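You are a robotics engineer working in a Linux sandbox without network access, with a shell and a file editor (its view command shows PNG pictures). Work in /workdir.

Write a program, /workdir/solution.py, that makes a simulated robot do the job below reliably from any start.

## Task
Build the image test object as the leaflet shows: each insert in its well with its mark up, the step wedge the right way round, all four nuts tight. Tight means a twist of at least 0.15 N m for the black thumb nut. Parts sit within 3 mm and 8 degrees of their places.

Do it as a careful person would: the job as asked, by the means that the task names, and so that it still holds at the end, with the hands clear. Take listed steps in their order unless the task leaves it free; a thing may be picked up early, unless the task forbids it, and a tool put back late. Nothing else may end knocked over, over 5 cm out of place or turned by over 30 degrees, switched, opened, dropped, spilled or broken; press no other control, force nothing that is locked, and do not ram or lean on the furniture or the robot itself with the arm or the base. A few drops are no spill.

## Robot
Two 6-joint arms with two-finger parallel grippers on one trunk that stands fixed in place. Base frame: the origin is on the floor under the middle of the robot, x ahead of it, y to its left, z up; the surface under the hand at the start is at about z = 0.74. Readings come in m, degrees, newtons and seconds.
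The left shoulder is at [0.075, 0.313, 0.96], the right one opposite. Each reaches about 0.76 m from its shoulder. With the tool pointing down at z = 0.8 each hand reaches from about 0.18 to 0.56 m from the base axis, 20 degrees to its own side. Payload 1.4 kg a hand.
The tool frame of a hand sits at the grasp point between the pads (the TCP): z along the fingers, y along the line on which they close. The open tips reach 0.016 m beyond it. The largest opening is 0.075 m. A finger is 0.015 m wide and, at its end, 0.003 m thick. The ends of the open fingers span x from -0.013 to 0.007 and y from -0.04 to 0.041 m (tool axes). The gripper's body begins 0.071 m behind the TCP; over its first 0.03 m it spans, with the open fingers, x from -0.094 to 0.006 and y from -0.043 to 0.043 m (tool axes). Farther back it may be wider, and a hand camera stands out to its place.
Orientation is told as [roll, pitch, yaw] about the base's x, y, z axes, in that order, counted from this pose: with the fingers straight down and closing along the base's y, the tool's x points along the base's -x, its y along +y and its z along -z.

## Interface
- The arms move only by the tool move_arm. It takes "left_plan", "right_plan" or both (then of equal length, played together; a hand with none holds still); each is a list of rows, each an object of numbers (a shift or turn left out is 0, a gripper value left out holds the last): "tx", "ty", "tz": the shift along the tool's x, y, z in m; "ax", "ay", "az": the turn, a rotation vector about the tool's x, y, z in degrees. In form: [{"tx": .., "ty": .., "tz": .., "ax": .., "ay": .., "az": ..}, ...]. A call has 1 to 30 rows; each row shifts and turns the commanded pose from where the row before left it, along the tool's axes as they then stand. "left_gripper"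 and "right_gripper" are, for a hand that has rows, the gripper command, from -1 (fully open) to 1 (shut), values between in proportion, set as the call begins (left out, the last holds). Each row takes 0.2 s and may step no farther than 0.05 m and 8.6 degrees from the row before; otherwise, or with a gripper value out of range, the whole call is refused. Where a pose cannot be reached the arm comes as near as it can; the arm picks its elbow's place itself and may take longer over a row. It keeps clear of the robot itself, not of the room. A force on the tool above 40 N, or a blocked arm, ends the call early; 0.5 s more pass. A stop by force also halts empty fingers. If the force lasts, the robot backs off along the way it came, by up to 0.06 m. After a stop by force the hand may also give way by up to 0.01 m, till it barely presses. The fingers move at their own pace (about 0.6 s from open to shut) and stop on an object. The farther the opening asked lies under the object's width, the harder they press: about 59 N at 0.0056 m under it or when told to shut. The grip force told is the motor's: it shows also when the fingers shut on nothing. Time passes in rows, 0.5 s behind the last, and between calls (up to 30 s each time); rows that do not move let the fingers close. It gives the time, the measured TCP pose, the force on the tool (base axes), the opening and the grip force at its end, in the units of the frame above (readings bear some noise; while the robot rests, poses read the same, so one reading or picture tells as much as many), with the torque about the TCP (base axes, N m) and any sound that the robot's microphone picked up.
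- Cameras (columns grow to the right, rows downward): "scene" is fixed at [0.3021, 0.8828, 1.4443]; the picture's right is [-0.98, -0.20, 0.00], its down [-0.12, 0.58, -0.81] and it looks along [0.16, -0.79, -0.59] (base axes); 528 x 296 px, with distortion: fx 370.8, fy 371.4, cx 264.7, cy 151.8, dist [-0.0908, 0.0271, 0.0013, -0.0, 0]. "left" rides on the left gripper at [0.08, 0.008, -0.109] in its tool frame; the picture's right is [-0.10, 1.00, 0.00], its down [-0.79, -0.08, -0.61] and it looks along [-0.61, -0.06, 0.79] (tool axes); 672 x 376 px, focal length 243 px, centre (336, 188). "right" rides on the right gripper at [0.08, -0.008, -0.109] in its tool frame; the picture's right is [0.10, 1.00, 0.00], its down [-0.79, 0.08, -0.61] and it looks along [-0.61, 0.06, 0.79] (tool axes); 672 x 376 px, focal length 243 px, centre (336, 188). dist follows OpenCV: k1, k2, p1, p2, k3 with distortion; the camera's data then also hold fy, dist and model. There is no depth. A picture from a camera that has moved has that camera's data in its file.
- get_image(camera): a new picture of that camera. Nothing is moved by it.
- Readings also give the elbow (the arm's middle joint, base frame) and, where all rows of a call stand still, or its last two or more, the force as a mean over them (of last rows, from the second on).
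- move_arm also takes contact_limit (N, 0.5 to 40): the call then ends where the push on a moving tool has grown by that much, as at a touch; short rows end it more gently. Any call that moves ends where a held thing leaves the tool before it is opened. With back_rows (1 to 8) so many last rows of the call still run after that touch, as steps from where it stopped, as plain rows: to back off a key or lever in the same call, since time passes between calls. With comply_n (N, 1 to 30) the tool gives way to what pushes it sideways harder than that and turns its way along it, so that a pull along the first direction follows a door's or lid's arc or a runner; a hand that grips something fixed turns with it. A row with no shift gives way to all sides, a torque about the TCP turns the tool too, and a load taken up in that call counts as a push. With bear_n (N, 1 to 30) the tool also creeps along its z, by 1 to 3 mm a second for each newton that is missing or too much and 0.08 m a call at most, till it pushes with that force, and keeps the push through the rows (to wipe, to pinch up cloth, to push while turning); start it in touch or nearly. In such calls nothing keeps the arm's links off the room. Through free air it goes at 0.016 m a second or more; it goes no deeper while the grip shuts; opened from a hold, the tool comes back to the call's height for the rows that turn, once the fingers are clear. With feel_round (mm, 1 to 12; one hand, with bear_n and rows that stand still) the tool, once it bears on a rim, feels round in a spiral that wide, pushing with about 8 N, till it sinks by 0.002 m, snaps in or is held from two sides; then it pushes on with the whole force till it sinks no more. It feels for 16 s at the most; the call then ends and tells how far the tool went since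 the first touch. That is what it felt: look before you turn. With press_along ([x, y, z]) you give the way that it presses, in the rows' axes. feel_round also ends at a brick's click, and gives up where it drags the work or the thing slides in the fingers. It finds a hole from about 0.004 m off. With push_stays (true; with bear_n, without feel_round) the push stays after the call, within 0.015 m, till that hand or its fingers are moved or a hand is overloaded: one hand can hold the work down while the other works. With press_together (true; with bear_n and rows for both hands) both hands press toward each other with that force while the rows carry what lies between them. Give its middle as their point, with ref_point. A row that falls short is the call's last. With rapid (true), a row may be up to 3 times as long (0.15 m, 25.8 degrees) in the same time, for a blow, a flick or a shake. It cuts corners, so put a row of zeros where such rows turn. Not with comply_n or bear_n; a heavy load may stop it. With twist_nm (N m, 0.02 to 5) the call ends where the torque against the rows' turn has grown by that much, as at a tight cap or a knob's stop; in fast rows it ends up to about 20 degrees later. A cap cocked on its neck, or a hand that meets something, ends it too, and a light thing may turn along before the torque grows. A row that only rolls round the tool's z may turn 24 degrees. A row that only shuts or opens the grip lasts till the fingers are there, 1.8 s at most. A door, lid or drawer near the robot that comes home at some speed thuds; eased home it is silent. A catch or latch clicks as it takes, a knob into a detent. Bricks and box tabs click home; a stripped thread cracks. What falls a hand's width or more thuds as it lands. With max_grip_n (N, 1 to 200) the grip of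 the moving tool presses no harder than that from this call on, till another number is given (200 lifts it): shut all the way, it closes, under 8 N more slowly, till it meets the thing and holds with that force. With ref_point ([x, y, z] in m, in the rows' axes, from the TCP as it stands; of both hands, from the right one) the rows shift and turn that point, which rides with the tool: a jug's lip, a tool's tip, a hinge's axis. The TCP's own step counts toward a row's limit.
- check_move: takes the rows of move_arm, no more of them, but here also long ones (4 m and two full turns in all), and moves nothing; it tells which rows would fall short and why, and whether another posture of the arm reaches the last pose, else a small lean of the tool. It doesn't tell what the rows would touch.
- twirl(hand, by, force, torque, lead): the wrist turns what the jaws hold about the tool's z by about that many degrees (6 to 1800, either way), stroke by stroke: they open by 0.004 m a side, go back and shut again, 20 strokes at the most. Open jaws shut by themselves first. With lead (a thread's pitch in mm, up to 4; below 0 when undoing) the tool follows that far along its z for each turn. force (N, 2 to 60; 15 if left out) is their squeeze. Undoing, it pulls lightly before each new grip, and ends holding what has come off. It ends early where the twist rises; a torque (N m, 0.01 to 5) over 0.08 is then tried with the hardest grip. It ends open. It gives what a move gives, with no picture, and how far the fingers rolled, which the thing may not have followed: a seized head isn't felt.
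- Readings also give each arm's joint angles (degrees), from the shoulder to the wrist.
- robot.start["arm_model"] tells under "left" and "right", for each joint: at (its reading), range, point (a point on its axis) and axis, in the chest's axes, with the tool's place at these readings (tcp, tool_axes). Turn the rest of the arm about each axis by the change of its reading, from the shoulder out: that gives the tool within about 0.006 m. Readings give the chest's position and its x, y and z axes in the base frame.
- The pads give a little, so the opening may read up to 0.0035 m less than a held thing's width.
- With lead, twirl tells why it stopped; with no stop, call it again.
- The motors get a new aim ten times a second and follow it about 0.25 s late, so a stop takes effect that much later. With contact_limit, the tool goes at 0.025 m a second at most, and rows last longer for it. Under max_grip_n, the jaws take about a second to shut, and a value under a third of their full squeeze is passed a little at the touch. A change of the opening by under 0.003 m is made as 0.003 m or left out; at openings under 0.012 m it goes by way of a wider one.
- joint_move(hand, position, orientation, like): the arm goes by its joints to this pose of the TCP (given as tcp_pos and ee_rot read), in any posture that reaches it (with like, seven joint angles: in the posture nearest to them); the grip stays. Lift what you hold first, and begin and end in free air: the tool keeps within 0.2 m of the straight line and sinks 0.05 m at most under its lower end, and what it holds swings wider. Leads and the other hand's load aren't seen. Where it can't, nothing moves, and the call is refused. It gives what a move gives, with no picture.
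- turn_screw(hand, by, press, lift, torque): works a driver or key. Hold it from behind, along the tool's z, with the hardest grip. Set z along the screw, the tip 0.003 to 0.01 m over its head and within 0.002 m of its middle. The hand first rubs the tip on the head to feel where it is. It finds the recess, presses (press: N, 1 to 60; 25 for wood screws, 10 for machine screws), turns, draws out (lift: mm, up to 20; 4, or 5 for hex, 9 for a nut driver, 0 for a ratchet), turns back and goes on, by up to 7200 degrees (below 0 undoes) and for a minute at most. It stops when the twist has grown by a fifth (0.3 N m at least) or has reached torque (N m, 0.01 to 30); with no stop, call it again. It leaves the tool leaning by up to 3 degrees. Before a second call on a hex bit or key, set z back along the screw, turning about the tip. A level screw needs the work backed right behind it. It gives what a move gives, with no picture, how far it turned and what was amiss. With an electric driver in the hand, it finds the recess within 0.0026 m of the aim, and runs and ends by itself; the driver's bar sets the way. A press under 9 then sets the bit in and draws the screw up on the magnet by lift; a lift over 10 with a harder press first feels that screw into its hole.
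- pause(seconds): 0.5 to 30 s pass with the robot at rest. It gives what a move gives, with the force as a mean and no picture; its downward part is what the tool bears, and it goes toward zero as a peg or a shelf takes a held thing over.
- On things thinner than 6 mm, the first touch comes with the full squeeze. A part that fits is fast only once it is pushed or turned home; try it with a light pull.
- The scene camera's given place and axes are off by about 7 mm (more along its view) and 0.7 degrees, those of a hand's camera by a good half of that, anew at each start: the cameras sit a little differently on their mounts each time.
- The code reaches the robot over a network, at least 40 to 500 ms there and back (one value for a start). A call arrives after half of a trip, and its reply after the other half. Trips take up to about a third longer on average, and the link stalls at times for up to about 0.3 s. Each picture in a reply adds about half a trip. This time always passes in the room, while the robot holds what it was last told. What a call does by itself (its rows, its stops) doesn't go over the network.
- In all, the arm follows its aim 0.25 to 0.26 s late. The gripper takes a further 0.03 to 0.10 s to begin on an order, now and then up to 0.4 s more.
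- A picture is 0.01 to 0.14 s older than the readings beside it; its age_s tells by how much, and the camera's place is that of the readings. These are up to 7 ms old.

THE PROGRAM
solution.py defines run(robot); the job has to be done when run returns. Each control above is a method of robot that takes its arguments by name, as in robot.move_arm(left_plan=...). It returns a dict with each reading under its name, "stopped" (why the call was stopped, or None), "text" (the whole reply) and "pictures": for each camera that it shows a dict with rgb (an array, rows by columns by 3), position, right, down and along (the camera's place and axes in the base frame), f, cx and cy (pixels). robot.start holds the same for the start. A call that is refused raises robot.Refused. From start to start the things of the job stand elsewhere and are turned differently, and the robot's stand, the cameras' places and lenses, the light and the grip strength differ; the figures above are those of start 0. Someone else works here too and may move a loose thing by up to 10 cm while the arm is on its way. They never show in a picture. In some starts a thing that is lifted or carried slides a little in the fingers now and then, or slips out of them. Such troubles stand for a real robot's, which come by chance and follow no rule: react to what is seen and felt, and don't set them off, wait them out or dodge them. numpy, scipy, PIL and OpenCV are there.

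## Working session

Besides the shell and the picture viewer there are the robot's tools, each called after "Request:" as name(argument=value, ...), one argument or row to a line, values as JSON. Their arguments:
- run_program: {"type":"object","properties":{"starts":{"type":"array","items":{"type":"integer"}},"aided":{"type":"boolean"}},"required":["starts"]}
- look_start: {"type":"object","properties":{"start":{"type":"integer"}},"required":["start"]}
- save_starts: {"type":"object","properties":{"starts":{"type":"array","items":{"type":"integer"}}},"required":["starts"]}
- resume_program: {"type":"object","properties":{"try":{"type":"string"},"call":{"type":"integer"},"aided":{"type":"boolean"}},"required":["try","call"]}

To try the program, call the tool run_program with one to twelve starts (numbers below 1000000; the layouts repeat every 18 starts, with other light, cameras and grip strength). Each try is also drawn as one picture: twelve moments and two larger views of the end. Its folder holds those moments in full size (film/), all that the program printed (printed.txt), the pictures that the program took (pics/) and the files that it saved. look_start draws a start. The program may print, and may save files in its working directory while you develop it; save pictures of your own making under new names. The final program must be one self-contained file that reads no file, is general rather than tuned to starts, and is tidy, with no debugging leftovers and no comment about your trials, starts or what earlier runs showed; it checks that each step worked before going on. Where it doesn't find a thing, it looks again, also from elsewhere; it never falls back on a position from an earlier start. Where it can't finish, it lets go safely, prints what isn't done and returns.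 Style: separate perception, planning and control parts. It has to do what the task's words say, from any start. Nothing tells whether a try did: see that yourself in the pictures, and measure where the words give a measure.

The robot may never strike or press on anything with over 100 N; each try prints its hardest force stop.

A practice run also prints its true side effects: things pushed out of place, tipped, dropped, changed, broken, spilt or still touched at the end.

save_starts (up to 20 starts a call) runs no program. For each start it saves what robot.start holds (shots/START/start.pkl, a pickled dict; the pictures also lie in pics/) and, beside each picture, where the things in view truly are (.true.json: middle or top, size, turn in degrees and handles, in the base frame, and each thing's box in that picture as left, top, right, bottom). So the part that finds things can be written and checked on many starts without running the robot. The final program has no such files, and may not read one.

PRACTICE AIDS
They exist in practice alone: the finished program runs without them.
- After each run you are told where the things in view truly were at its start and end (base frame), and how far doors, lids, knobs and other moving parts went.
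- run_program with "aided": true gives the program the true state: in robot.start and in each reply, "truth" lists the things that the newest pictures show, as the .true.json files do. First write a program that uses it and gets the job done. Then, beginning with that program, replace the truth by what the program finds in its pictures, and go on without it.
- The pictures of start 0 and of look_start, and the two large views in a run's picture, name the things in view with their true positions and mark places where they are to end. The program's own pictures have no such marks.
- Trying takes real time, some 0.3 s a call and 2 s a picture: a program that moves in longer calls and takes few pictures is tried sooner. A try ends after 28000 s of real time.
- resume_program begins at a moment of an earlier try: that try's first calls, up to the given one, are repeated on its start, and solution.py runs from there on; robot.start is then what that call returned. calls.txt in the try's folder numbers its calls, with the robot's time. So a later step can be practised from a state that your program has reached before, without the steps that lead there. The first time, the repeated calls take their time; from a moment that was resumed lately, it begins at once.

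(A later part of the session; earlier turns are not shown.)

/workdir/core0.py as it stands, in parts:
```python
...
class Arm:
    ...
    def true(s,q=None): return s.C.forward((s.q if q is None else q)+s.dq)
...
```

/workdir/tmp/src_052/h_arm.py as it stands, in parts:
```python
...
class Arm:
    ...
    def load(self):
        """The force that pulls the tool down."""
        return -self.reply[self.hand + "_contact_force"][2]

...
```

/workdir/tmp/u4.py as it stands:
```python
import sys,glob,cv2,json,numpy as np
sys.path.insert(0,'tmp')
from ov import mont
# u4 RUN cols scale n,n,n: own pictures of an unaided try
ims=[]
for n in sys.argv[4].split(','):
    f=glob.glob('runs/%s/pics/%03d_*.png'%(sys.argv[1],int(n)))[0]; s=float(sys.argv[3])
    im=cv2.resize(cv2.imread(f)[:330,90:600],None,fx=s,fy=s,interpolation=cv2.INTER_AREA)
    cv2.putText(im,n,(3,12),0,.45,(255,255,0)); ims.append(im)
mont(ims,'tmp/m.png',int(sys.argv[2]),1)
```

```bash
cd /workdir && cat src/a_geom.py src/b_edges.py
```

```text
import contextlib
import copy
import functools
import itertools
import math

import cv2
import numpy as np
from scipy.linalg import block_diag
from scipy.optimize import least_squares
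from scipy.spatial.distance import cdist

# ----------------------------------------------------------------------------
# Geometry and kinematics (metres, degrees, 4x4 poses)
# ----------------------------------------------------------------------------

UP = np.array([0.0, 0.0, 1.0])
TOOL_DOWN = np.diag([-1.0, 1.0, -1.0])
JOINTS = [0, 1, 3, 4, 5, 6]


def turn(vector):
    """Rotation matrix of a rotation vector in degrees."""
    return cv2.Rodrigues(np.radians(np.asarray(vector, float)))[0]


def turn_of(matrix):
    """Rotation vector, in degrees, of a rotation matrix."""
    skew = 0.5 * np.array([matrix[2, 1] - matrix[1, 2], matrix[0, 2] - matrix[2, 0],
                           matrix[1, 0] - matrix[0, 1]])
    sine, cosine = np.linalg.norm(skew), 0.5 * (np.trace(matrix) - 1)
    if cosine < -0.9:
        return np.degrees(cv2.Rodrigues(np.ascontiguousarray(matrix))[0].ravel())
    return np.degrees(skew * (math.atan2(sine, cosine) / sine if sine > 1e-9 else 1.0))


def pose(position=(0, 0, 0), rotation=None):
    out = np.eye(4)
    out[:3, 3] = position
    if rotation is not None:
        out[:3, :3] = rotation
    return out


def flat_pose(x, y, z, yaw):
    return pose((x, y, z), turn((0, 0, yaw)))


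def tool_pose(position, yaw=0.0, tilt=0.0):
    """Fingers down, camera looking along yaw, finger tips swung forward by tilt."""
    return pose(position, turn((0, 0, yaw)) @ turn((0, -tilt, 0)) @ TOOL_DOWN)


def lying_pose(position, yaw):
    """A frame whose z lies level and points along yaw."""
    return pose(position, turn((0, 0, yaw)) @ turn((0, 90, 0)))


def overturned(frame):
    return frame @ pose(rotation=turn((180, 0, 0)))


def levelled(frame, height):
    return flat_pose(*frame[:2, 3], height, yaw_of(frame))


def spun(frame, angle):
    """The frame turned about its own z."""
    return frame @ flat_pose(0, 0, 0, angle)


def inverse(frame):
    return pose(-frame[:3, :3].T @ frame[:3, 3], frame[:3, :3].T)


def apply(frame, points):
    return np.asarray(points, float) @ frame[:3, :3].T + frame[:3, 3]


def shifted(frame, shift):
    return pose(frame[:3, 3] + shift, frame[:3, :3])


def nudged(frame, step):
    """The frame shifted by step[:3] and turned about its own origin by step[3:]."""
    return pose(frame[:3, 3] + step[:3], turn(step[3:6]) @ frame[:3, :3])


def difference(goal, frame):
    """The step that nudges frame onto goal."""
    return np.r_[goal[:3, 3] - frame[:3, 3], turn_of(goal[:3, :3] @ frame[:3, :3].T)]


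def yaw_of(frame):
    return math.degrees(math.atan2(frame[1, 0], frame[0, 0]))


def lean_of(frame):
    return math.degrees(math.acos(np.clip(frame[2, 2], -1, 1)))


def apart(one, other):
    """The distance between two frames, seen from above."""
    return np.linalg.norm(one[:2, 3] - other[:2, 3])


def bearing(vector):
    return math.degrees(math.atan2(vector[1], vector[0]))


def heading(yaw):
    return np.array([math.cos(math.radians(yaw)), math.sin(math.radians(yaw)), 0.0])


def wrap(angle, period=360.0):
    return (angle + period / 2) % period - period / 2


def unit(vector):
    return vector / np.maximum(np.linalg.norm(vector, axis=-1, keepdims=True), 1e-12)


def orthonormal(matrix):
    left, _, right = np.linalg.svd(matrix)
    return left @ right


def box(*axes):
    return np.array(list(itertools.product(*axes)))


def filled(corners, spacing=0.007):
    """Points all through a solid whose eight corners are in the order that box gives."""
    points = corners.reshape(2, 2, 2, 3)
    for axis in range(3):
        first, last = np.moveaxis(points, axis, 0)
        count = math.ceil(np.linalg.norm(last - first, axis=-1).max() / spacing) + 1
        points = np.linspace(first, last, count, axis=axis)
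    return points.reshape(-1, 3)


class Chain:
    """The arm as its motors read it."""

    def __init__(self, start, hand):
        model = start["arm_model"][hand]
        chest = pose(start["chest position"], orthonormal(np.array(start["chest axes"]).T))
        self.zero = np.array(model["at"])[JOINTS]
        self.limits = np.array(model["range"])[JOINTS]
        self.points = apply(chest, np.array(model["point"])[JOINTS])
        self.axes = unit(np.array(model["axis"])[JOINTS]) @ chest[:3, :3].T
        self.tool = chest @ pose(model["tcp"], orthonormal(np.array(model["tool_axes"]).T))
        self.twists = np.zeros((6, 4, 4))
        for twist, axis, point in zip(self.twists, self.axes, self.points):
            twist[:3, :3] = np.cross(np.eye(3), axis)
            twist[:3, 3] = np.cross(point, axis)
        self.twists2 = self.twists @ self.twists

    def links(self, joints):
        angles = np.radians(joints - self.zero)[:, None, None]
        frames = np.eye(4) + np.sin(angles) * self.twists + (1 - np.cos(angles)) * self.twists2
        for i in range(1, 6):
            frames[i] = frames[i - 1] @ frames[i]
        return frames

    def forward(self, joints):
        return self.links(joints)[5] @ self.tool

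    def jacobian(self, joints):
        """Tool pose and its shift (m) and turn (degrees) for a degree of each joint."""
        frames = self.links(joints)
        tool = frames[5] @ self.tool
        axes = np.einsum("ijk,ik->ij", frames[:, :3, :3], self.axes)
        points = np.einsum("ijk,ik->ij", frames[:, :3, :3], self.points) + frames[:, :3, 3]
        levers = np.radians(tool[:3, 3] - points)
        shifts = axes[:, [1, 2, 0]] * levers[:, [2, 0, 1]] - axes[:, [2, 0, 1]] * levers[:, [1, 2, 0]]
        return tool, np.vstack([shifts.T, axes.T])

    def solve(self, goal, seed):
        """Joint angles for a tool pose, near the seed; None where there are none."""
        weights = np.array([200.0, 200, 200, 1, 1, 1])
        joints = np.array(seed, float)
        for _ in range(16):
            tool, jacobian = self.jacobian(joints)
            error = difference(goal, tool) * weights
            if np.abs(error).max() < 1e-3:
                return joints
            jacobian = jacobian * weights[:, None]
            step = np.linalg.solve(jacobian.T @ jacobian + 1e-4 * np.eye(6), jacobian.T @ error)
            joints += step * min(1.0, 20 / np.abs(step).max())
            joints[2] = max(joints[2], 15.0)
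        return None
from a_geom import *
# ----------------------------------------------------------------------------
# Perception: pictures, and fitting known shapes to their edges
# ----------------------------------------------------------------------------

GAMMA = 2.6
FAINT = 0.04
EDGE_BIAS = 0.15
WHITE, BLACK, ANY = np.full(3, 1 / 3), np.full(3, -1 / 3), np.zeros(3)


class View:
    """A picture in linear light, with the pose of its camera."""

    def __init__(self, picture, camera, gains=(1, 1, 1)):
        linear = (picture["rgb"].astype(np.float32) / 255) ** GAMMA * np.float32(gains)
        self.image = cv2.GaussianBlur(linear, (0, 0), 0.7)
        self.camera = camera
        self.focal = picture["f"]
        self.centre = np.array([picture["cx"], picture["cy"]]) - 0.5
        self.hidden = np.zeros(linear.shape[:2], np.uint8)

    @property
    def eye(self):
        return self.camera[:3, 3]

    def project(self, points):
        local = (points - self.eye) @ self.camera[:3, :3]
        return local[..., :2] / np.maximum(local[..., 2:], 1e-3) * self.focal + self.centre

    def rays(self, pixels):
        flat = (np.asarray(pixels, float) - self.centre) / self.focal
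        return np.concatenate([flat, np.ones(flat.shape[:-1] + (1,))], -1) @ self.camera[:3, :3].T

    def on_level(self, pixels, height):
        rays = self.rays(pixels)
        return self.eye + rays * ((height - self.eye[2]) / np.minimum(rays[..., 2:], -1e-3))

    def without(self, solids, margin):
        """The same view with convex solids, each given by its corners, counted as hiding it."""
        mask = np.zeros_like(self.hidden)
        for corners in solids:
            corners = corners[(corners - self.eye) @ self.camera[:3, 2] > 0.02]
            if len(corners) > 2:
                hull = cv2.convexHull(np.round(self.project(corners)).astype(np.int32))
                cv2.fillConvexPoly(mask, hull, 1)
        view = copy.copy(self)
        view.hidden = self.hidden | cv2.dilate(mask, np.ones((2 * margin + 1,) * 2, np.uint8))
        return view

    def from_above(self, grid):
        """Colours at a grid of points; not a number where they are out of sight."""
        pixels = self.project(grid)
        colours = sample(self.image, pixels)
        colours[sample(self.hidden, pixels, 1) > 0] = np.nan
        return colours


def level_grid(centre, half, cell, height):
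    steps = np.arange(-round(half / cell), round(half / cell) + 1) * cell
    x, y = np.meshgrid(steps + centre[0], steps + centre[1])
    return np.dstack([x, y, np.full_like(x, height)])


def sample(image, pixels, outside=np.nan):
    grid = pixels.reshape(-1, pixels.shape[-2], 2).astype(np.float32)
    values = cv2.remap(image, grid, None, cv2.INTER_LINEAR, borderMode=cv2.BORDER_CONSTANT,
                       borderValue=(outside,) * 4)
    return values.reshape(pixels.shape[:-1] + image.shape[2:])


def edges(points, along, outward, colour):
    """Rows of edge points: place, direction, outward side, and the colour that drops outward.

    A colour of zeros stands for a change of any kind.
    """
    return np.hstack(np.broadcast_arrays(np.atleast_2d(points), along, outward, colour))


def spokes(count):
    angles = (np.arange(count) + 0.5) * 2 * math.pi / count
    return np.c_[np.cos(angles), np.sin(angles), np.zeros(count)]


def circle_edges(centre, radius, colour, count=32):
    out = spokes(count)
    return edges(np.array(centre) + radius * out, np.cross(UP, out), out, colour)


def line_edges(start, end, outward, colour, spacing=0.003):
    start, end = np.array(start, float), np.array(end, float)
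    count = max(1, round(np.linalg.norm(end - start) / spacing))
    steps = (np.arange(count)[:, None] + 0.5) / count
    return edges(start + steps * (end - start), unit(end - start), outward, colour)


def rectangle_edges(centre, half_x, half_y, colour, spacing=0.004):
    rows = []
    for sign in (1, -1):
        for out, along in (((sign * half_x, 0, 0), (0, half_y - 0.002, 0)),
                           ((0, sign * half_y, 0), (half_x - 0.002, 0, 0))):
            middle = np.add(centre, out)
            rows.append(line_edges(middle - along, middle + along, unit(np.array(out)), colour,
                                   spacing))
    return np.vstack(rows)


def cylinder_edges(eye, radius, bottom, top, fillet, colour, count=40):
    """The outline of an upright cylinder with rounded rims, as seen from eye."""
    out, rows = spokes(count), []
    facing = out @ eye > radius
    for height, side in ((bottom + fillet, -1), (top - fillet, 1)):
        rim = circle_edges(height * UP, radius - fillet, colour, count)
        rise = eye[2] - height
        rim[:, :3] += fillet * unit(out * rise - np.outer(out @ eye - radius, UP)) * np.sign(rise)
        rows.append(rim[facing == (side * rise < 0)])
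    distance = math.hypot(*eye[:2])
    for sign in (1, -1) if distance > 1.2 * radius else ():
        out = heading(bearing(eye) + sign * math.degrees(math.acos(radius / distance)))
        rows.append(line_edges(radius * out + bottom * UP, radius * out + top * UP, out, colour, 0.002))
    return np.vstack(rows)


def crossing(eye, points, radius, bottom, top):
    """Whether the lines from eye through some points meet an upright cylinder."""
    sight = eye - points
    slope = sight[:, :2] / (sight[:, 2:] + 1e-9)
    rise = -(points[:, :2] * slope).sum(1) / (np.square(slope).sum(1) + 1e-9)
    rise = np.clip(rise, bottom - points[:, 2], top - points[:, 2])
    return np.linalg.norm(points[:, :2] + slope * rise[:, None], axis=1) < radius


class EdgeMatch:
    """Where the edges of a shape at a given pose are found in one view."""

    def __init__(self, view, shape, frame, reach):
        rows = shape(apply(inverse(frame), view.eye))
        points = apply(frame, rows[:, :3])
        pixels = view.project(points)
        keep = sample(view.hidden, pixels[None], 1)[0] == 0
        keep &= (points - view.eye) @ view.camera[:3, 2] > 0.03
        self.view, self.share = view, keep.mean()
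        rows, points, pixels = rows[keep], points[keep], pixels[keep]
        self.local, self.normals, self.found = rows[:, :3], pixels, pixels
        self.strength = np.zeros(len(rows))
        if not len(rows):
            return
        along = view.project(points + 1e-4 * rows[:, 3:6] @ frame[:3, :3].T) - pixels
        out = view.project(points + 1e-4 * rows[:, 6:9] @ frame[:3, :3].T) - pixels
        normals = unit(along[:, ::-1] * (1, -1))
        normals *= np.where((normals * out).sum(1) < 0, -1, 1)[:, None]
        offsets = np.arange(-reach - 1, reach + 1.01, 0.5)
        profiles = sample(view.image, pixels[:, None] + offsets[:, None] * normals[:, None])
        drops = np.nan_to_num(profiles[:, :-2] - profiles[:, 2:])
        colours = rows[:, 9:12]
        drops = np.where(colours.any(1)[:, None], np.einsum("nsc,nc->ns", drops, colours),
                         np.linalg.norm(drops, axis=2) / math.sqrt(3))
        offsets = offsets[1:-1]
        best = 1 + np.argmax((drops * np.exp(-0.5 * (offsets / reach) ** 2))[:, 1:-1], 1)
        index = np.arange(len(rows))
        before, peak, after = (drops[index, best + k] for k in (-1, 0, 1))
        bend = np.minimum(before - 2 * peak + after, -1e-9)
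        shift = offsets[best] + np.clip(0.25 * (before - after) / bend, -0.5, 0.5)
        level = np.nan_to_num(profiles[index, best + 1].mean(1), nan=1.0)
        valid = (peak >= before) & (peak >= after) & np.isfinite(profiles).all((1, 2))
        self.strength = np.where(valid, peak / (level + 0.01), 0)
        self.normals, self.found = normals, pixels + shift[:, None] * normals

    def misses(self, frame):
        """Distances in pixels from the found edges, and their slopes for a nudge of the frame."""
        view = self.view
        points = apply(frame, self.local)
        local = (points - view.eye) @ view.camera[:3, :3]
        flat = local[:, :2] / local[:, 2:]
        misses = ((flat * view.focal + view.centre - self.found) * self.normals).sum(1)
        slope = np.c_[self.normals, -(self.normals * flat).sum(1)] * view.focal / local[:, 2:]
        slope = slope @ view.camera[:3, :3].T
        return misses, np.c_[slope, np.radians(np.cross(points - frame[:3, 3], slope))]


class Fit:
    """The pose of a shape that best explains its edges in some views.

    spread holds the standard deviations of the guess (three shifts, three turns), in the axes
    of `axes`. support counts the edge points that agree with the result, and quality is their
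    share of all that should show. All edges may seem shifted outward alike, by about EDGE_BIAS px.
    """

    def __init__(self, views, shape, guess, spread, reaches=(6, 4, 2.5, 2), start=None, axes=np.eye(3)):
        basis = np.kron(np.eye(2), axes)
        prior = block_diag(basis @ np.diag(1 / np.square(spread)) @ basis.T, EDGE_BIAS ** -2)
        self.pose = guess if start is None else start
        for reach in reaches:
            matches = [EdgeMatch(view, shape, self.pose, reach) for view in views]
            trust = np.clip(np.concatenate([m.strength for m in matches]) / FAINT - 0.5, 0, 1)
            for scale in (0.5 * reach, 0.3 * reach, 0.2 * reach, 0.2 * reach):
                misses, slopes = map(np.concatenate, zip(*(m.misses(self.pose) for m in matches)))
                slopes = np.c_[slopes, np.ones(len(slopes))]
                weights = trust / (1 + (misses / scale) ** 2) / (0.3 + 0.1 * reach) ** 2
                information = slopes.T @ (slopes * weights[:, None]) + prior
                pull = prior[:, :6] @ difference(guess, self.pose) - slopes.T @ (weights * misses)
                self.pose = nudged(self.pose, np.linalg.solve(information, pull))
        self.matches, self.misses = matches, misses
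        self.agree = trust * (np.abs(misses) < 0.8)
        self.support = self.agree.sum()
        self.quality = self.support / max(len(misses), 1)
        self.deviation = np.sqrt(np.diag(np.linalg.inv(information)))[:6]
```

```bash
cd /workdir && cat build.py dev.py devlog.py dl.py r ev sl xs; cat tmp/ov.py
```

```text
"""build.py final|dev: writes solution.py"""
import sys,glob,re,shutil
if sys.argv[1]=='dev': shutil.copy('/workdir/tmp/dev_solution.py','/workdir/solution.py'); sys.exit()
parts=[re.sub(r'^from \w_\w+ import \*\n','',open(f).read(),flags=re.M).strip('\n') for f in sorted(glob.glob('/workdir/src/?_*.py'))]
open('/workdir/solution.py','w').write(open('/workdir/src/head.txt').read()+'\n\n\n'.join(parts)+'\n')
import numpy as np, pickle, time
from kin import *
np.set_printoptions(precision=4,suppress=True,linewidth=160)
class Arm:
    def __init__(s,robot,hand):
        s.r=robot; s.h=hand; s.last=robot.start; s.sync()
    def pose(s,d=None):
        d=d or s.last
        return np.array(d[s.h+'_tcp_pos']),rpy(*d[s.h+'_ee_rot'])
    def sync(s): s.p,s.R=s.pose()
    def rows(s,p,R,step=0.04,turn=8,n=None):
        rv=Rot.from_matrix(s.R.T@R).as_rotvec()
        n=n or max(1,int(np.ceil(max(np.linalg.norm(p-s.p)/step,np.degrees(np.linalg.norm(rv))/turn))))
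        out=[];Rc=s.R
        for i in range(n):
            t=Rc.T@(p-s.p)/n; a=np.degrees(rv)/n
            out.append(dict(tx=t[0],ty=t[1],tz=t[2],ax=a[0],ay=a[1],az=a[2])); Rc=Rc@rot(rv/n)
        return [{k:float(v) for k,v in r.items()} for r in out]
    def go(s,p,R=None,grip=None,step=0.04,turn=8,n=None,still=0,**kw):
        p=np.array(p,float); R=s.R if R is None else R
        rows=s.rows(p,R,step,turn,n)+[{}]*still
        while rows:
            k={s.h+'_plan':rows[:30]}; rows=rows[30:]
            if grip is not None: k[s.h+'_gripper']=grip
            s.last=s.r.move_arm(**k,**kw)
        s.p,s.R=p,R
        return s.last
    def show(s,tag=''):
        p,R=s.pose(); d=s.last
        print(tag,'t',d['clock'],'cmd',s.p,'err mm',(p-s.p)*1e3,'rot',np.degrees(Rot.from_matrix(R@s.R.T).as_rotvec()).round(2),'F',d[s.h+'_contact_force'],'T',d[s.h+'_wrist_torque'],'w',d[s.h+'_grip_width'],d[s.h+'_gripper_force'],d['stopped'])
    def q(s): return np.array(s.last[s.h+'_joint angles'])[[0,1,3,4,5,6]]
    def path(s,poses,grip=None,**kw):
        rows=[]
        for p,R in poses:
            rows+=s.rows(p,R); s.p,s.R=p,R
        while rows:
            k={s.h+'_plan':rows[:30]}; rows=rows[30:]
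            if grip is not None: k[s.h+'_gripper']=grip
            s.last=s.r.move_arm(**k,**kw)
            if 'out of reach' in s.last['text'] or s.last['stopped']:
                print('SHORT',[l for l in s.last['text'].split('\n') if 'reach' in l],s.last['stopped']); s.sync(); break
        return s.last
    def goq(s,q,**kw):
        C=Chain(s.r.start,s.h); q0,_=C.ik(s.p,s.R,s.q()); q=np.array(q,float)
        n=int(np.abs(q-q0).max()/4)+1
        return s.path([C.fk(q0+(q-q0)*(i+1)/n) for i in range(n)],**kw)
"""Development-only logging and checkpoints."""
import pickle, time, sys, os, cv2, numpy as np
from i_job import *
import i_job
np.set_printoptions(precision=1,suppress=True,linewidth=200)
LOG=[]; MOVES=[]; CALLS=[0]; LAST={}; MM=np.array([1e3]*3+[1]*3); TXT=open('dev.txt','a',buffering=1)
NAMES={'fibre':BLUE,'speck':YELLOW,'mass':GREEN,'spacer':SPACER,'nut':NUT,'plug':PLUG,'wedge':WEDGE,'cover':COVER}
def kind_of(t): return next((k for n,k in NAMES.items() if n in t['name']),None)
def note(*a): print('[%d %.0fs]'%(CALLS[0],LAST.get('clock',0)),*a,file=TXT)
class Spy:
    def __init__(s,r): s.r=r; s.start=r.start; s.Refused=r.Refused
    def __getattr__(s,n):
        f=getattr(s.r,n)
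        def g(**k):
            CALLS[0]+=1; d=f(**k); LAST[n]=d
            if 'clock' in d: LAST['clock']=d['clock']
            if n!='get_image': MOVES.append(dict(call=CALLS[0],n=n,tag=tag(4,5),k={a:(len(b) if 'plan' in a else b) for a,b in k.items()},d={a:b for a,b in d.items() if a not in('pictures','truth')}))
            if d.get('stopped'): note('STOPPED',d['stopped'])
            if 'heard' in d.get('text','').lower() or 'sound' in d.get('text','').lower(): note('SOUND',[l for l in d['text'].splitlines() if 'heard' in l.lower() or 'sound' in l.lower()])
            return d
        return g
def tag(skip,n=2):
    f=sys._getframe(1); out=[]
    while f:
        if f.f_code.co_filename.endswith(('i_job.py','h_arm.py')): out.append(f.f_code.co_name)
        f=f.f_back
    return '<'.join(out[:n])
def wrap_method(cls,name,after,before=None):
    old=getattr(cls,name)
    def new(s,*a,**k):
        b=before(s,*a,**k) if before else None
        r=old(s,*a,**k); after(s,r,b,*a,**k); return r
    setattr(cls,name,new)
def after_look(s,v,b,*a):
    d=LAST['get_image']; v.index=len(LOG)
    LOG.append(dict(tag=tag(1),h=s.hand,q=s.joints,w=s.width,png=cv2.imencode('.png',d['pictures'][s.hand]['rgb'])[1],f=v.focal,cam=v.camera,tool=s.tool,gains=s.gains,errors=s.model.errors,truth=d.get('truth'),call=CALLS[0],clock=LAST.get('clock'),held=s.held and s.held.kind.name,grip=s.grip,plate=JOB[0].bench.plate,filled=[JOB[0].bench.seats.index(x) for x in JOB[0].bench.filled]))
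wrap_method(Arm,'look',after_look)
JOB=[None]
def truth_plate():
    for t in LAST['get_image'].get('truth') or []:
        if 'insert plate' in t['name']: LAST['tp']=flat_pose(*t['centre'][:2],PLATE_TOP,t['yaw'])
    return LAST.get('tp')
def after_track(s,f,b,v,*a):
    tp=truth_plate(); LOG[-1]['fit']=f and f.pose
    note(' plate',tag(1),f and 'n%d q%.2f'%(f.support,f.quality),f and b is not None and 'd'+str(difference(f.pose,b)*MM),f and tp is not None and 'err'+str(difference(f.pose,tp)*MM) or '')
wrap_method(Bench,'track_plate',after_track,lambda s,*a:s.plate)
def after_confirm(s,ok,b,v,p):
    T=[t for t in LAST['get_image'].get('truth') or [] if kind_of(t) is p.kind]
    note(' confirm',p.kind.name,ok,'d',difference(p.pose,b)*MM,'err',min([(p.pose[:3,3]-t['centre'])*1e3 for t in T],key=np.linalg.norm,default=None))
wrap_method(Bench,'confirm',after_confirm,lambda s,v,p:p.pose)
BS=[None]
import h_arm,e_bench
def bs(*a,**k): BS[0]=best_sighting(*a,**k); return BS[0]
h_arm.best_sighting=bs; e_bench.best_sighting=bs
def sg(): return 'q%.2f c%.2f s%.2f'%(BS[0].quality,BS[0].colour,BS[0].share)
class Sg(Sighting):
    def __init__(s,*a,**k):
        Sighting.__init__(s,*a,**k)
        if BS[0] is None or s.score>BS[0].score: BS[0]=s
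h_arm.Sighting=Sg
def before_held(s,v): BS[0]=None; return s.grip
def after_held(s,r,b,v): LOG[-1]['grip2']=s.grip; note(' held',sg(),'d',difference(s.grip,b)*MM)
wrap_method(Arm,'find_held',after_held,before_held)
def after_height(s,h,b,v,seat):
    y='' if h is None or not seat.kind.symmetry else 'yaw %.1f'%wrap(yaw_of(h),seat.kind.symmetry); h=None if h is None else h[2,3]
    tp=truth_plate(); e=''
    T=[t for t in LAST['get_image'].get('truth') or [] if kind_of(t) is seat.kind]
    if T and tp is not None:
        e=min([difference(inverse(tp)@flat_pose(*t['centre'],t['yaw']),seat.frame)*MM for t in T],key=lambda d:np.linalg.norm(d[:3])); e[5]=wrap(e[5],seat.kind.symmetry or 1e-3); e=e[[0,1,2,5]]
    note(' height',h and '%.1f'%(h*1e3),y,sg(),'true',e)
wrap_method(Bench,'lodging',after_height)
def after_play(s,r,b,path,*a,**k):
    t=tag(1,3); FR.append(dict(t=t,h=s.hand,path=np.array([b[1]]+path),lags=b[0],q=s.joints,k=k,load=s.held and s.held.kind.weight))
    if 'look_at' in t or 'park' in t: return
    if ('screw' in t or 'press<put' in t) and s.held and s.held.kind is NUT and os.path.exists('/workdir/tmp/drift'): drift(s)
    note('  move',t,len(path),'miss',difference(s.tool,s.model.tool(path[-1]))*MM,'w%.1f'%(s.width*1e3),'z%.1f'%(s.tool[2,3]*1e3))
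FR=[]
def drift(arm):
    arm.look(); tp=truth_plate(); T=LAST['get_image'].get('truth') or []; ch=['  .']*6
    for t in T:
        for i,s in enumerate(leaflet()[:6]):
            if kind_of(t) is s.kind and np.linalg.norm(apply(inverse(tp),t['centre'])-s.frame[:3,3])<.005: ch[i]='%3d'%round(wrap(t['yaw']-yaw_of(tp),s.kind.symmetry))
    note('  drift',*ch,'plate',tp[:2,3]*1e3,round(yaw_of(tp)),'F',arm.reply[arm.hand+'_contact_force'])
wrap_method(Arm,'play',after_play,lambda s,*a,**k:(s.lags.copy(),s.joints))
wrap_method(Arm,'close',lambda s,r,b,*a:note('  close w%.1f'%(s.width*1e3),s.reply[s.hand+'_gripper_force']))
def contact(s,arm,seat,tool,*a): note('  CONTACT',seat.kind.name,'%.1f'%((arm.tool[2,3]-tool(seat.depth)[2,3])*1e3),'off',(arm.tool-tool())[:2,3]*1e3)
wrap_method(Job,'sink',lambda s,r,b,arm,seat,tool:note('  SUNK',r,(arm.tool-tool())[:3,3]*1e3),contact)
wrap_method(Job,'search',lambda s,r,b,k,n:note('searched',k.name,[(p.pose[:3,3]*100,round(lean_of(p.pose)),round(p.evidence,1)) for p in s.bench.likeliest(k)]))
i_job.print=lambda *a:note('PRINT',*a)
wrap_method(Job,'pull_tight',lambda s,r,b,arm,f:note('TIGHT strokes',sum('twist_nm' in m['k'] for m in MOVES)))
wrap_method(Job,'screw',lambda s,r,b,*a:note('THREADED',r),contact)
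wrap_method(Job,'tour',lambda s,r,b,arm:note('tour',arm.hand,len(r),'misfit %.2f'%arm.model.misfit,arm.model.errors/arm.model.SPREADS))
def cg(*a):
    c=(choose_grasp if len(a)==5 else choose_righting)(*a); note('grasp',round(lean_of(a[2].pose)),a[2].kind.name,a[2].pose[:3,3]*100,c and ('RL'[c[0].side>0],round(180-lean_of(c[1])),c[2] is not None and c[2][:2,3]*100)); return c
i_job.choose_grasp=cg; i_job.choose_righting=cg
class P(pickle.Pickler):
    def persistent_id(s,o):
        if isinstance(o,Kind) and o in KINDS: return 'K%d'%KINDS.index(o)
        if isinstance(o,Spy): return 'R'
class U(pickle.Unpickler):
    def persistent_load(s,i): return s.robot if i=='R' else KINDS[int(i[1:])]
def checkpoint(job,k):
    keep={p:p.views for p in job.bench.parts}
    for p in keep: p.views=[]
    with open('ck%02d.pkl'%k,'wb') as f: P(f).dump((job,CALLS[0]))
    for p in keep: p.views=keep[p]
    note('CHECKPOINT',k,'call',CALLS[0],'cpu %.0f'%time.process_time())
def restore(path,robot):
    u=U(open(path,'rb')); u.robot=robot; job,CALLS[0]=u.load(); b=job.bench; n=[b.seats.index(x) for x in b.filled]; b.seats=leaflet(); b.filled=[b.seats[i] for i in n]; job.done=list(b.filled)
    for a in job.arms.values():
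        a.adrift=True; m=a.model
        if not hasattr(m,'known'): m.known=[(s,levelled(m.camera(t[-1][0])@t[-1][1],PLATE_TOP)) for t in m.tours for s in t]
    g=b.ground
    if not hasattr(g,'green'): d=g.__dict__; g.green,g.grey,g.seen=d.pop('bare')*1,d.pop('tray')*1,g.seen*1
    job.berth=getattr(job,'berth',b.plate if n else None)
    for p in b.parts: p.doubts=getattr(p,'doubts',0); p.seat=None
    if max([p.evidence for p in b.parts],default=0)>20:
        for p in b.parts: p.evidence/=50
        for k in KINDS:
            for p in [p for p in b.parts if p.kind is k and p not in b.likeliest(k)]: p.doubt()
    return job
C_OLD=[0]
def save(**k):
    pickle.dump(dict(log=[],moves=MOVES,fr=FR,**k),open('log.pkl','wb'))
    for i in range(0,len(LOG),60): pickle.dump(LOG[i:i+60],open('views%02d.pkl'%(i//60),'wb'))

def final(job):
    """true errors of all seats, from the newest truth of each"""
    out=[]
    for cam in ('scene',): LAST['get_image']=job.active.robot.get_image(camera=cam)
    note('DONE',len(job.done))
def probe(job):
    for seat in job.bench.seats[15:19]:
        frame,blocks=job.bench.plate@seat.frame,job.bench.blocks()
        arm=job.use(job.arms[min(job.arms,key=lambda m:stroke(m,frame,blocks)[0])])
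        with job.at_nut(arm,seat,.5) as (_,frame,_):
            arm.close(200); t0=arm.tool; out=[]
            for a in (1,2,3,4,5,6,8,10,13,16):
                arm.trace([rolls(t0,frame,a)[-1]]*2,relax=False); out.append('%.1f:%.2f'%(difference(arm.tool,t0)[5],-arm.reply[arm.hand+'_wrist_torque'][2]))
            note('PROBE',*out)

# ---- chaos: practice drops and plate moves
CH={'drops':set(),'move':None,'step':0,'rng':None}
def chaos_plan(robot,C):
    rng=CH['rng']=np.random.default_rng(int(robot.start['pictures']['scene']['rgb'].sum())+C.get('seed',0))
    CH['drops']={int(rng.choice(g)) for g in C['drops']}
    CH['move']=int(rng.choice(C['moves'])) if C.get('moves') else None
    note('CHAOS plan',CH['drops'],CH['move'])
_play=Arm.play
def chaos_play(s,path,*a,**k):
    if s.held and CH['step'] in CH['drops'] and len(path)>7 and tag(1,1)=='travel':
        CH['drops'].discard(CH['step']); cut=int(CH['rng'].integers(2,len(path)-2)); name=s.held.kind.name
        rows=s.rows(s.commands(path[:cut+2],0.,False)[0],1); s.send(rows[:cut],None); held,s.held=s.held,None
        s.send(rows[cut:],s.width+0.006); note('CHAOS drop',name,s.tool[:3,3]*100); s.close(); s.held=held
        raise Setback('chaos drop')
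    return _play(s,path,*a,**k)
Arm.play=chaos_play
def chaos_step(job,k):
    CH['step']=k; b=job.bench; rng=CH['rng']
    if k!=CH['move']: return
    p0=b.plate; start=np.r_[p0[:2,3],yaw_of(p0)]
    for _ in range(60):
        goal=start+np.r_[(rng.uniform(.05,.1)*heading(rng.uniform(0,360)))[:2],rng.uniform(-20,20)]
        pl=[start+(goal-start)*s for s in eased(9)]
        if goal[0]<.255 or b.room(carried(np.array(pl),PLATE_RIM)).min()<.008: continue
        c=choose_haul(b,job.arms,pl)
        if c and len(c[3])>=len(pl)-3: break
    else: return
    arm=job.use(job.arms[c[0]]); job.haul(arm,*c[1:]); note('CHAOS moved',difference(b.plate,p0)*MM,c[1].name); b.plate=p0
"""dev: load logs"""
import sys,pickle,glob,time; sys.path[:0]=['/workdir','/workdir/src','/workdir/tmp']
from ov import crop,draw,ring,mont
import importlib,os
for f in sorted(os.listdir('/workdir/src')):
    if f.endswith('.py'): globals().update({k:v for k,v in vars(importlib.import_module(f[:-3])).items() if not k.startswith('__')})
np.set_printoptions(precision=2,suppress=True,linewidth=200)
MM=np.array([1e3]*3+[1]*3)
def load(run):
    D=pickle.load(open(sorted(glob.glob('/workdir/runs/%s*/log.pkl'%run))[0] if not run.endswith('pkl') else run,'rb'))
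    for f in sorted(glob.glob('/workdir/runs/%s*/views*.pkl'%run)):
        if os.path.dirname(f)==os.path.dirname(sorted(glob.glob('/workdir/runs/%s*/log.pkl'%run))[0]): D['log']+=pickle.load(open(f,'rb'))
    for l in D['log']: l['rgb']=cv2.imdecode(l['png'],1)
    return D
def mkview(l,m=None,margin=3):
    cam,tool=(m.camera(l['q']),m.tool(l['q'])) if m else (l['cam'],l['tool'])
    v=View(dict(rgb=l['rgb'],f=l['f'],cx=336,cy=188),cam,l['gains']).without([apply(tool,s) for s in hand_solids(l['w'])],margin); v.tool=tool; v.l=l
    return v
def show(v): return (255*np.clip(v.image,0,1)**(1/2.6)).astype('u1')
NAMES={'fibre':BLUE,'speck':YELLOW,'mass':GREEN,'spacer':SPACER,'nut':NUT,'plug':PLUG,'wedge':WEDGE,'cover':COVER}
def kind_of(t): return next((k for n,k in NAMES.items() if n in t['name']),None)
#!/bin/sh
cd /workdir; python3 -c "import sys; sys.path[:0]=['/workdir','/workdir/src']; sys.argv=sys.argv[1:]; exec(open('tmp/'+sys.argv[0]+'.py').read())" "$@"
#!/bin/sh
# ev RUN_startN from [width]: events only
awk -F'[[ ]' -v a=${2:-0} '$2>=a' /workdir/runs/$1/dev.txt | grep -E "CHAOS|PRINT|STOPPED|SOUND|grasp [1-9][0-9]|THREADED F" | grep -v "torque grew\|chaos drop" | sed 's/  */ /g; s/\[ /[/g; s/ \]/]/g; s/ insert//; s/ [0-9]*s\]/]/; s/PRINT Trying again://; s/array//; s/ ,/,/g' | awk '{k=$0; sub(/^[^]]*]/,"",k); if(k!=p && k!=q)print; q=p; p=k}' | cut -c1-${3:-110}
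#!/bin/sh
# sl RUN from to [width]: slice of the dev log
awk -F'[[ ]' -v a=$2 -v b=$3 '$2>=a && $2<=b' /workdir/runs/$1/dev.txt | sed 's/<fill//; s/  */ /g; s/\[ /[/g; s/ \]/]/g; s/ insert//; s/ [0-9]*s\]/]/' | grep -v "release\|<let_go\|torque grew" | cut -c1-${4:-130}
#!/bin/sh
grep -hE " [XYZ] |STOPPED|SOUND" /workdir/runs/$1*/dev.txt | grep -v "torque grew" | sed 's/  */ /g; s/\[ /[/g; s/ \]/]/g; s/^[^]]*\] //' | cut -c1-${2:-130}
import sys; sys.path[:0]=['/workdir','/workdir/src']
import pickle,cv2,numpy as np
from a_geom import *
from mont import mont
def proj(T,X): Y=apply(inverse(T),X); return Y[...,:2]/Y[...,2:]*243.3+[335.5,187.5]
def back(T,uv,z):
    r=np.c_[(np.atleast_2d(uv)-[335.5,187.5])/243.3,np.ones(len(np.atleast_2d(uv)))]@T[:3,:3].T; return T[:3,3]+r*((z-T[2,3])/r[:,2:])
def crop(rgb,c,hw,hh,sc,gamma=1):
    M=np.array([[sc,0,-(c[0]-hw)*sc],[0,sc,-(c[1]-hh)*sc]],float)
    im=cv2.warpAffine(np.ascontiguousarray(rgb[...,::-1]),M,(int(2*hw*sc),int(2*hh*sc)),flags=cv2.INTER_CUBIC)
    return (255*(im/255)**gamma).astype('u1'),M
def draw(im,M,uv,col=(0,0,255),closed=False,dots=False):
    p=(np.atleast_2d(uv)@M[:,:2].T+M[:,2])
    if dots:
        for x in p:
            if np.isfinite(x).all() and abs(x).max()<1e4: cv2.circle(im,tuple((x*16).astype(int)),16,col,-1,cv2.LINE_AA,4)
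    else: cv2.polylines(im,[(p*16).astype('i4')],closed,col,1,cv2.LINE_AA,4)
def ring(c,r,n=48):
    a=np.arange(n)*2*np.pi/n; return np.array(c)+r*np.c_[np.cos(a),np.sin(a),0*a]
```

```bash
cd /workdir && cat tmp/dev_solution.py; ls tmp/x*.py | tail -5; sed -n 1,60p src/f_model.py; grep -n "" runs/061_start424102/calls.txt | sed -n 185,235p | cut -c1-170; ls runs/061_start424102/pics/*.png | sed 's/.*pics.//; s/.png//' | tr '\n' ' ' | cut -c1-2500
```

```text
import sys, glob, json, traceback; sys.path[:0]=['/workdir','/workdir/src']
import devlog
from devlog import *
def run(robot):
    C=json.load(open('/workdir/tmp/cfg.json')); robot=Spy(robot); first=0
    if C.get('run'):
        first=C['ck']; job=restore(glob.glob('/workdir/runs/%s*/ck%02d.pkl'%(C['run'],first))[0],robot)
    else: job=Job(robot)
    JOB[0]=job
    if 'drops' in C: chaos_plan(robot,C)
    try:
        if C.get('script'): exec(open('/workdir/tmp/'+C['script']+'.py').read(),dict(globals(),job=job,robot=robot)); return
        for k,step in list(enumerate(job.steps()))[first:C.get('stop',99)]:
            chaos_step(job,k); step(); checkpoint(job,k+1)
        if C.get('probe'): probe(job)
    except Exception as e:
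        note(traceback.format_exc()); print('FAILED',repr(e))
    finally:
        if not C.get('stop') and not C.get('script'): job.withdraw(); final(job)
        save(start=robot.start)
tmp/x5.py
tmp/x9.py
tmp/xa.py
tmp/xb.py
tmp/xc.py
from e_bench import *
# ----------------------------------------------------------------------------
# Perception: the arms as they truly are
# ----------------------------------------------------------------------------

STIFFNESS = np.radians([80.0, 80, 80, 10, 10, 10])
OPEN = 0.075
CAMERA_BOX = box((0.064, 0.096), (-0.026, 0.026), (-0.128, -0.092))


def hand_solids(width):
    """The gripper at an opening as convex solids, in the tool frame."""
    solids = [box((-0.094, 0.006), (-0.046, 0.046), (-0.11, -0.062))]
    for side in (1, -1):
        tip, knee, root = (box((back, 0.006), side * (width / 2 + np.array([0, thick])), (z,))
                           for z, back, thick in ((0.016, -0.005, 0.0024), (-0.006, -0.023, 0.0063),
                                                  (-0.068, -0.072, 0.028)))
        solids += [np.stack(ends, 1).reshape(8, 3) for ends in ((tip, knee), (knee, root))]
    return solids


def finger_shape(width):
    """The outline of the finger tips as the hand's camera sees it."""
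    lines = (((6, 2.7, 14), (6, 5.9, -4), (0, 1, 0), 1.5), ((4, 0.1, 16), (-3, 0.1, 16), (0, -1, 0), 1.5),
             ((-8, -0.2, 12.5), (-24, -0.2, -8), (0, -1, 0), 3), ((6, 0.5, 14.7), (6, 1.5, 14.7), UP, 0.3))
    rows = []
    for mirror in (np.ones(3), np.array([1, -1, 1])):
        for *ends, outward, spacing in lines:
            first, last = (np.array(ends) / 1000 + (0, width / 2, 0)) * mirror
            rows.append(line_edges(first, last, outward * mirror, BLACK, spacing / 1000))
    return lambda eye: np.vstack(rows)


def read_pose(reply, hand):
    roll, pitch, yaw = reply[hand + "_ee_rot"]
    rotation = turn((0, 0, yaw)) @ turn((0, pitch, 0)) @ turn((roll, 0, 0)) @ TOOL_DOWN
    return pose(reply[hand + "_tcp_pos"], rotation)


class ArmModel:
    """An arm's chain with its errors: joint offsets, a drift of the readings, the base's shift
    and tilt, the fingers' shift and the camera's turn."""

    SPREADS = np.repeat([0.7, 1.5, 3, 1.5, 0.012, 0.012, 0.7, 0.0015, 0.5], [1, 2, 2, 1, 3, 3, 2, 3, 3])
    DRIFT_WEIGHTS = np.array([57.3] * 3 + [8.0] * 3)

    def __init__(self, start, hand):
        self.chain = Chain(start, hand)
        self.side = 1 if hand == "left" else -1
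        self.shoulder = self.chain.points[0]
        picture = start["pictures"][hand]
        axes = orthonormal(np.array([picture["right"], picture["down"], picture["along"]]).T)
        self.seen_mount = inverse(read_pose(start, hand)) @ pose(picture["position"], axes)
        self.known, self.misfit = [], 0.0
        self.adjust(np.zeros(len(self.SPREADS)))

    def adjust(self, errors):
        self.errors = errors
        self.offsets, self.drift, shift, tilt, fingers, camera = np.split(errors, [6, 9, 12, 14, 17])
        self.base = pose(self.shoulder + shift, turn((*tilt, 0))) @ pose(-self.shoulder)
185:185 361.0 s move_arm
186:186 362.8 s move_arm
187:187 362.9 s get_image
188:188 368.1 s move_arm
189:189 368.2 s get_image
190:190 370.9 s move_arm
191:191 373.0 s move_arm
192:192 375.0 s move_arm
193:193 375.8 s move_arm
194:194 376.8 s move_arm
195:195 377.5 s joint_move
196:196 381.7 s move_arm
197:197 381.8 s get_image
198:198 387.0 s move_arm
199:199 387.1 s get_image
200:200 395.7 s move_arm
201:201 395.8 s get_image
202:202 396.9 s move_arm
203:203 397.9 s move_arm
204:204 399.9 s move_arm
205:205 403.6 s move_arm
206:206 403.7 s get_image
207:207 408.8 s move_arm
208:208 408.9 s get_image
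209:209 416.4 s move_arm
210:210 416.5 s get_image
211:211 423.8 s move_arm
212:212 423.9 s get_image
213:213 429.8 s move_arm
214:214 429.9 s get_image
215:215 437.4 s move_arm
216:216 437.5 s get_image
217:217 438.6 s move_arm
218:218 439.6 s move_arm
219:219 441.1 s move_arm
220:220 444.9 s move_arm
221:221 445.0 s get_image
222:222 451.1 s move_arm
223:223 451.2 s get_image
224:224 457.9 s move_arm
225:225 458.0 s get_image
226:226 465.9 s move_arm
227:227 465.9 s get_image
228:228 472.4 s move_arm
229:229 472.5 s get_image
230:230 478.4 s move_arm
231:231 478.4 s get_image
232:232 484.2 s move_arm
233:233 484.3 s get_image
234:234 493.3 s move_arm
235:235 493.3 s get_image
000_left 000_right 000_scene 006_right 007_right 009_right 011_right 014_right 016_right 019_right 021_right 024_right 026_right 029_right 033_left 034_left 036_left 039_left 041_left 044_left 046_left 049_left 051_left 054_left 056_left 059_left 061_left 064_left 067_left 069_left 078_left 081_left 083_left 086_left 088_left 090_left 093_left 098_left 105_left 108_left 114_left 123_left 126_left 130_left 137_left 140_left 145_left 152_left 155_left 159_left 166_left 168_left 173_left 181_left 183_left 188_left 194_left 196_left 201_left 207_left 210_left 214_left 222_left 224_left 233_left 235_left 237_left 243_left 245_left 247_left 249_left 252_left 254_left 259_left 261_left 264_left 266_left 268_left 270_left 273_left 275_left 277_left 281_right 283_right 285_right 287_right 289_right 291_right 293_right 296_right 298_right 300_right 302_right 305_right 307_right 309_right 311_right 313_right 316_right 318_right 320_right 324_right 326_right 329_right 331_right 333_right 335_right 337_right 340_right 342_right 345_left 347_left 349_left 352_left 354_left 356_left 359_right 361_right 364_right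 366_right 368_right 370_right 372_right 374_right 377_right 380_left 382_left 384_left 386_left 388_left 391_left 396_left 398_left 400_left 402_left 404_left 406_left 409_left 411_left 413_left 416_right 418_right 420_right 423_right 425_right 427_right 429_right 431_right 433_right 435_right 438_right 440_right 442_right 444_right 446_right 449_left 451_left 453_left 456_left 458_left 460_left 465_left 467_left 469_left 471_left 473_left 476_left 478_left 480_left 482_left 485_right 487_right 489_right 491_right 494_right 496_right 498_right 500_right 502_right 504_right 506_right 508_right 510_right 513_right 517_right 519_right 521_right 523_right 525_right 527_right 529_right 531_right 534_right 537_left 539_left 541_left 543_left 545_left 547_left 550_right 552_right 555_right 557_right 559_right 561_right 563_right 565_right 567_right 570_left 572_left 574_left 582_left 584_left 586_left 588_left 590_left 592_left 594_left 596_left 598_left 601_right 604_right 606_right 608_right 610_right 612_right 614_right 616_right 618_right 620_right 622_right 624_right 627_right 629_right 631_right 634_left 636_left 638_left 640_left 642_left 644_left 649_left 651_left 653_left 656_left 658_left 660_left 662_left 664_left 666_left 669_right 671_right 673_right 675_right 677_right 679_right 682_right 684_right 686_right 688_right 690_right 692_right 694_right 696_righ
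```

```bash
cd /workdir && python3 tmp/u4.py 061_start424102 3 1 224,233,235,237,243,245,247,249,252; rm -f dev.txt; cat runs/061_start424102/pics/233_left.json; cat tmp/xc.py | head -30
```

```text
{"position": [0.3845, 0.338, 0.9247], "right": [-0.1041, 0.9937, 0.0414], "down": [0.8018, 0.0591, 0.5947], "along": [0.5885, 0.0951, -0.8028], "f": 243.3, "cx": 336.0, "cy": 188.0, "age_s": 0.018}import glob,pickle,numpy as np
np.set_printoptions(precision=2,suppress=True,linewidth=170)
S={'slide':[],'C':[]}
for f in sorted(glob.glob('/workdir/runs/056*/log.pkl')):
    FR=pickle.load(open(f,'rb'))['fr']
    for a,b in zip(FR,FR[1:]):
        if b['t']=='trace<press' and len(b['path'])==7 and not b['k'].get('rapid'): S['C'].append(b)
        if b['t']=='trace<press' and a['k'].get('free') and a['t'].startswith('slide'): S['slide'].append(a)
for n,L in S.items():
    print(n,len(L))
    for j in range(6):
        rows=[]
        for e in L:
            d=np.diff(e['path'][:,j]); w=0
            for x in d:
                if abs(x)>.01: w=np.sign(x)
            run=0
            for x in d[::-1]:
                if x*w<-.01: break
                run+=x*w
            rows.append((run,(e['q'][j]-e['path'][-1,j])*(w or 1),np.diff(e['lags'][:,j])[0]/2))
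        r=np.array(rows); out=[]
        for lo,hi in ((-1,.1),(.1,.3),(.3,.8),(.8,2),(2,99)):
            m=(r[:,0]>lo)&(r[:,0]<=hi)
            out.append('%3d %5.2f±%.2f'%(m.sum(),r[m,1].mean(),r[m,1].std()) if m.sum()>2 else ' '*14)
        print(' j%d band %.2f±%.2f'%(j,r[:,2].mean(),r[:,2].std()),' | '.join(out))
```

View /workdir/tmp/m.png

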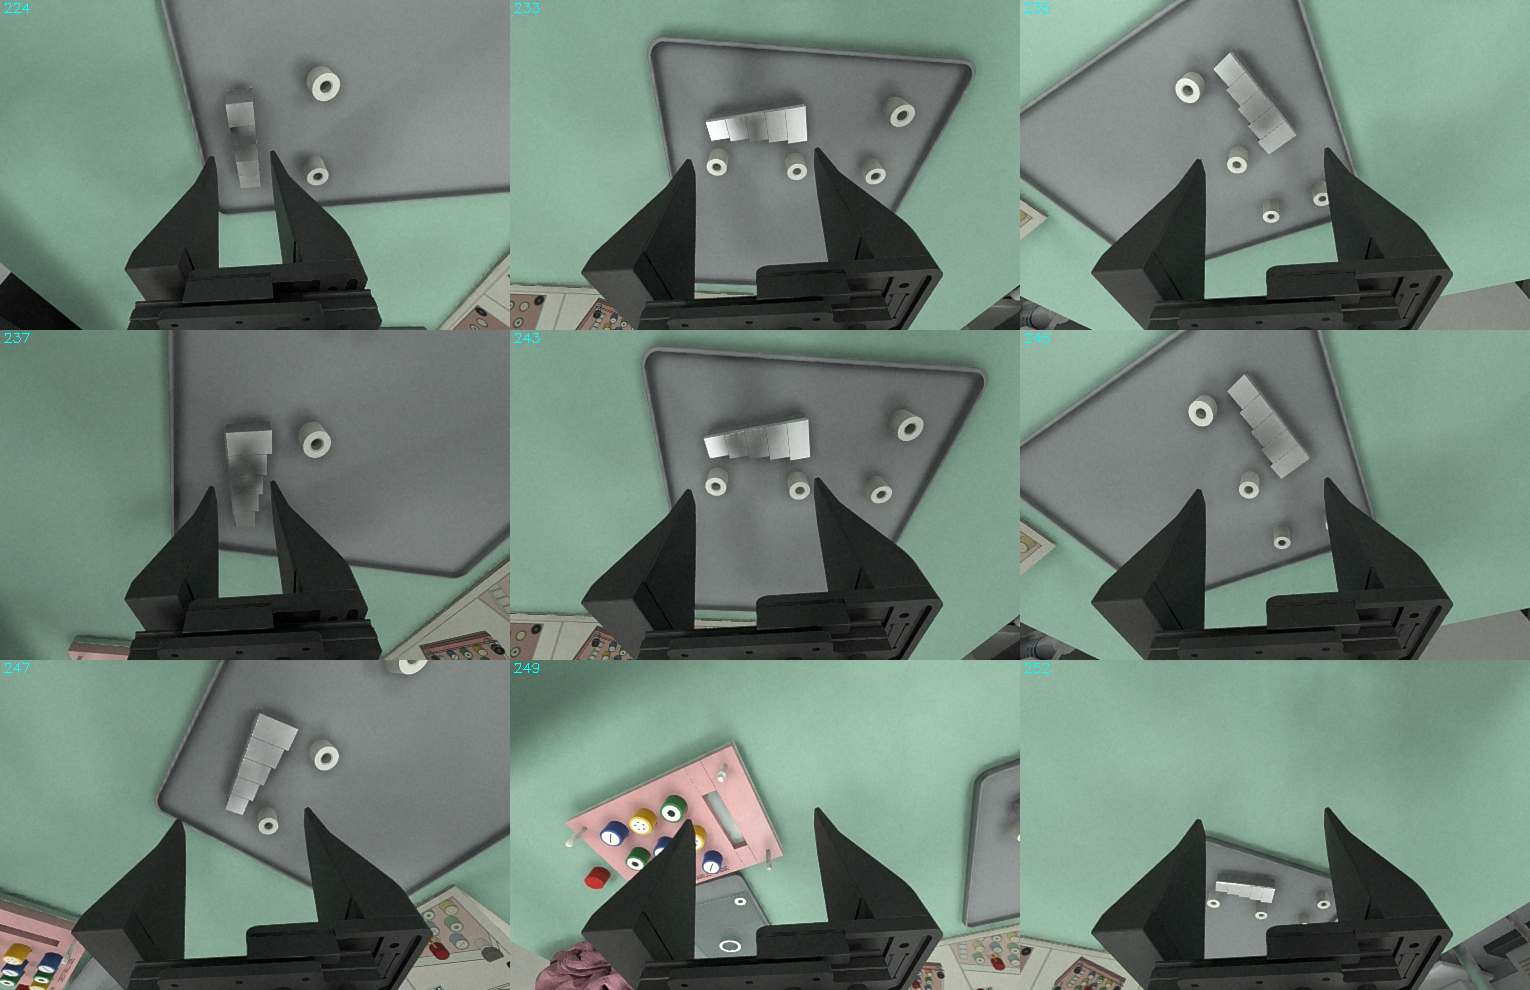

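```bash
cd /workdir && cp -r src tmp/src_061 && cat tmp/ed.py; python3 - <<'E'
import json,glob
f=sorted(glob.glob('shots/0/pics/*.true.json'))
for x in f[:3]:
    d=json.load(open(x))
    for t in (d if isinstance(d,list) else d.get('things',d)):
        if 'wedge' in str(t): print(t)
E
```

```text
def sub(f,a,b,n=1):
    p='/workdir/'+(f if '.' in f else [x for x in __import__('glob').glob('/workdir/src/%s_*.py'%f)][0][9:]); s=open(p).read()
    assert s.count(a)>=1,('NOT FOUND',f,a[:70]); assert n==0 or s.count(a)==n,('COUNT',s.count(a),a[:70]); open(p,'w').write(s.replace(a,b))
def between(f,a,b,new):
    p='/workdir/'+(f if '.' in f else [x for x in __import__('glob').glob('/workdir/src/%s_*.py'%f)][0][9:]); s=open(p).read()
    assert s.count(a)==1,('COUNT',s.count(a),a); i=s.index(a); j=s.index(b,i+len(a)) if b else len(s); open(p,'w').write(s[:i]+new+s[j:])
{'name': 'step wedge', 'centre': [0.441, 0.254, 0.758], 'size': [0.016, 0.072, 0.028], 'yaw': 0.0, 'tilt': 0, 'foot_top_z': [0.744, 0.772], 'box': [201, 220, 215, 231]}
{'name': 'step wedge', 'centre': [0.441, 0.254, 0.758], 'size': [0.016, 0.072, 0.028], 'yaw': 0.0, 'tilt': 0, 'foot_top_z': [0.744, 0.772], 'box': [537, 187, 601, 210]}
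{'name': 'step wedge', 'centre': [0.441, 0.254, 0.758], 'size': [0.016, 0.072, 0.028], 'yaw': 0.0, 'tilt': 0, 'foot_top_z': [0.744, 0.772], 'box': [254, 215, 266, 241]}
```

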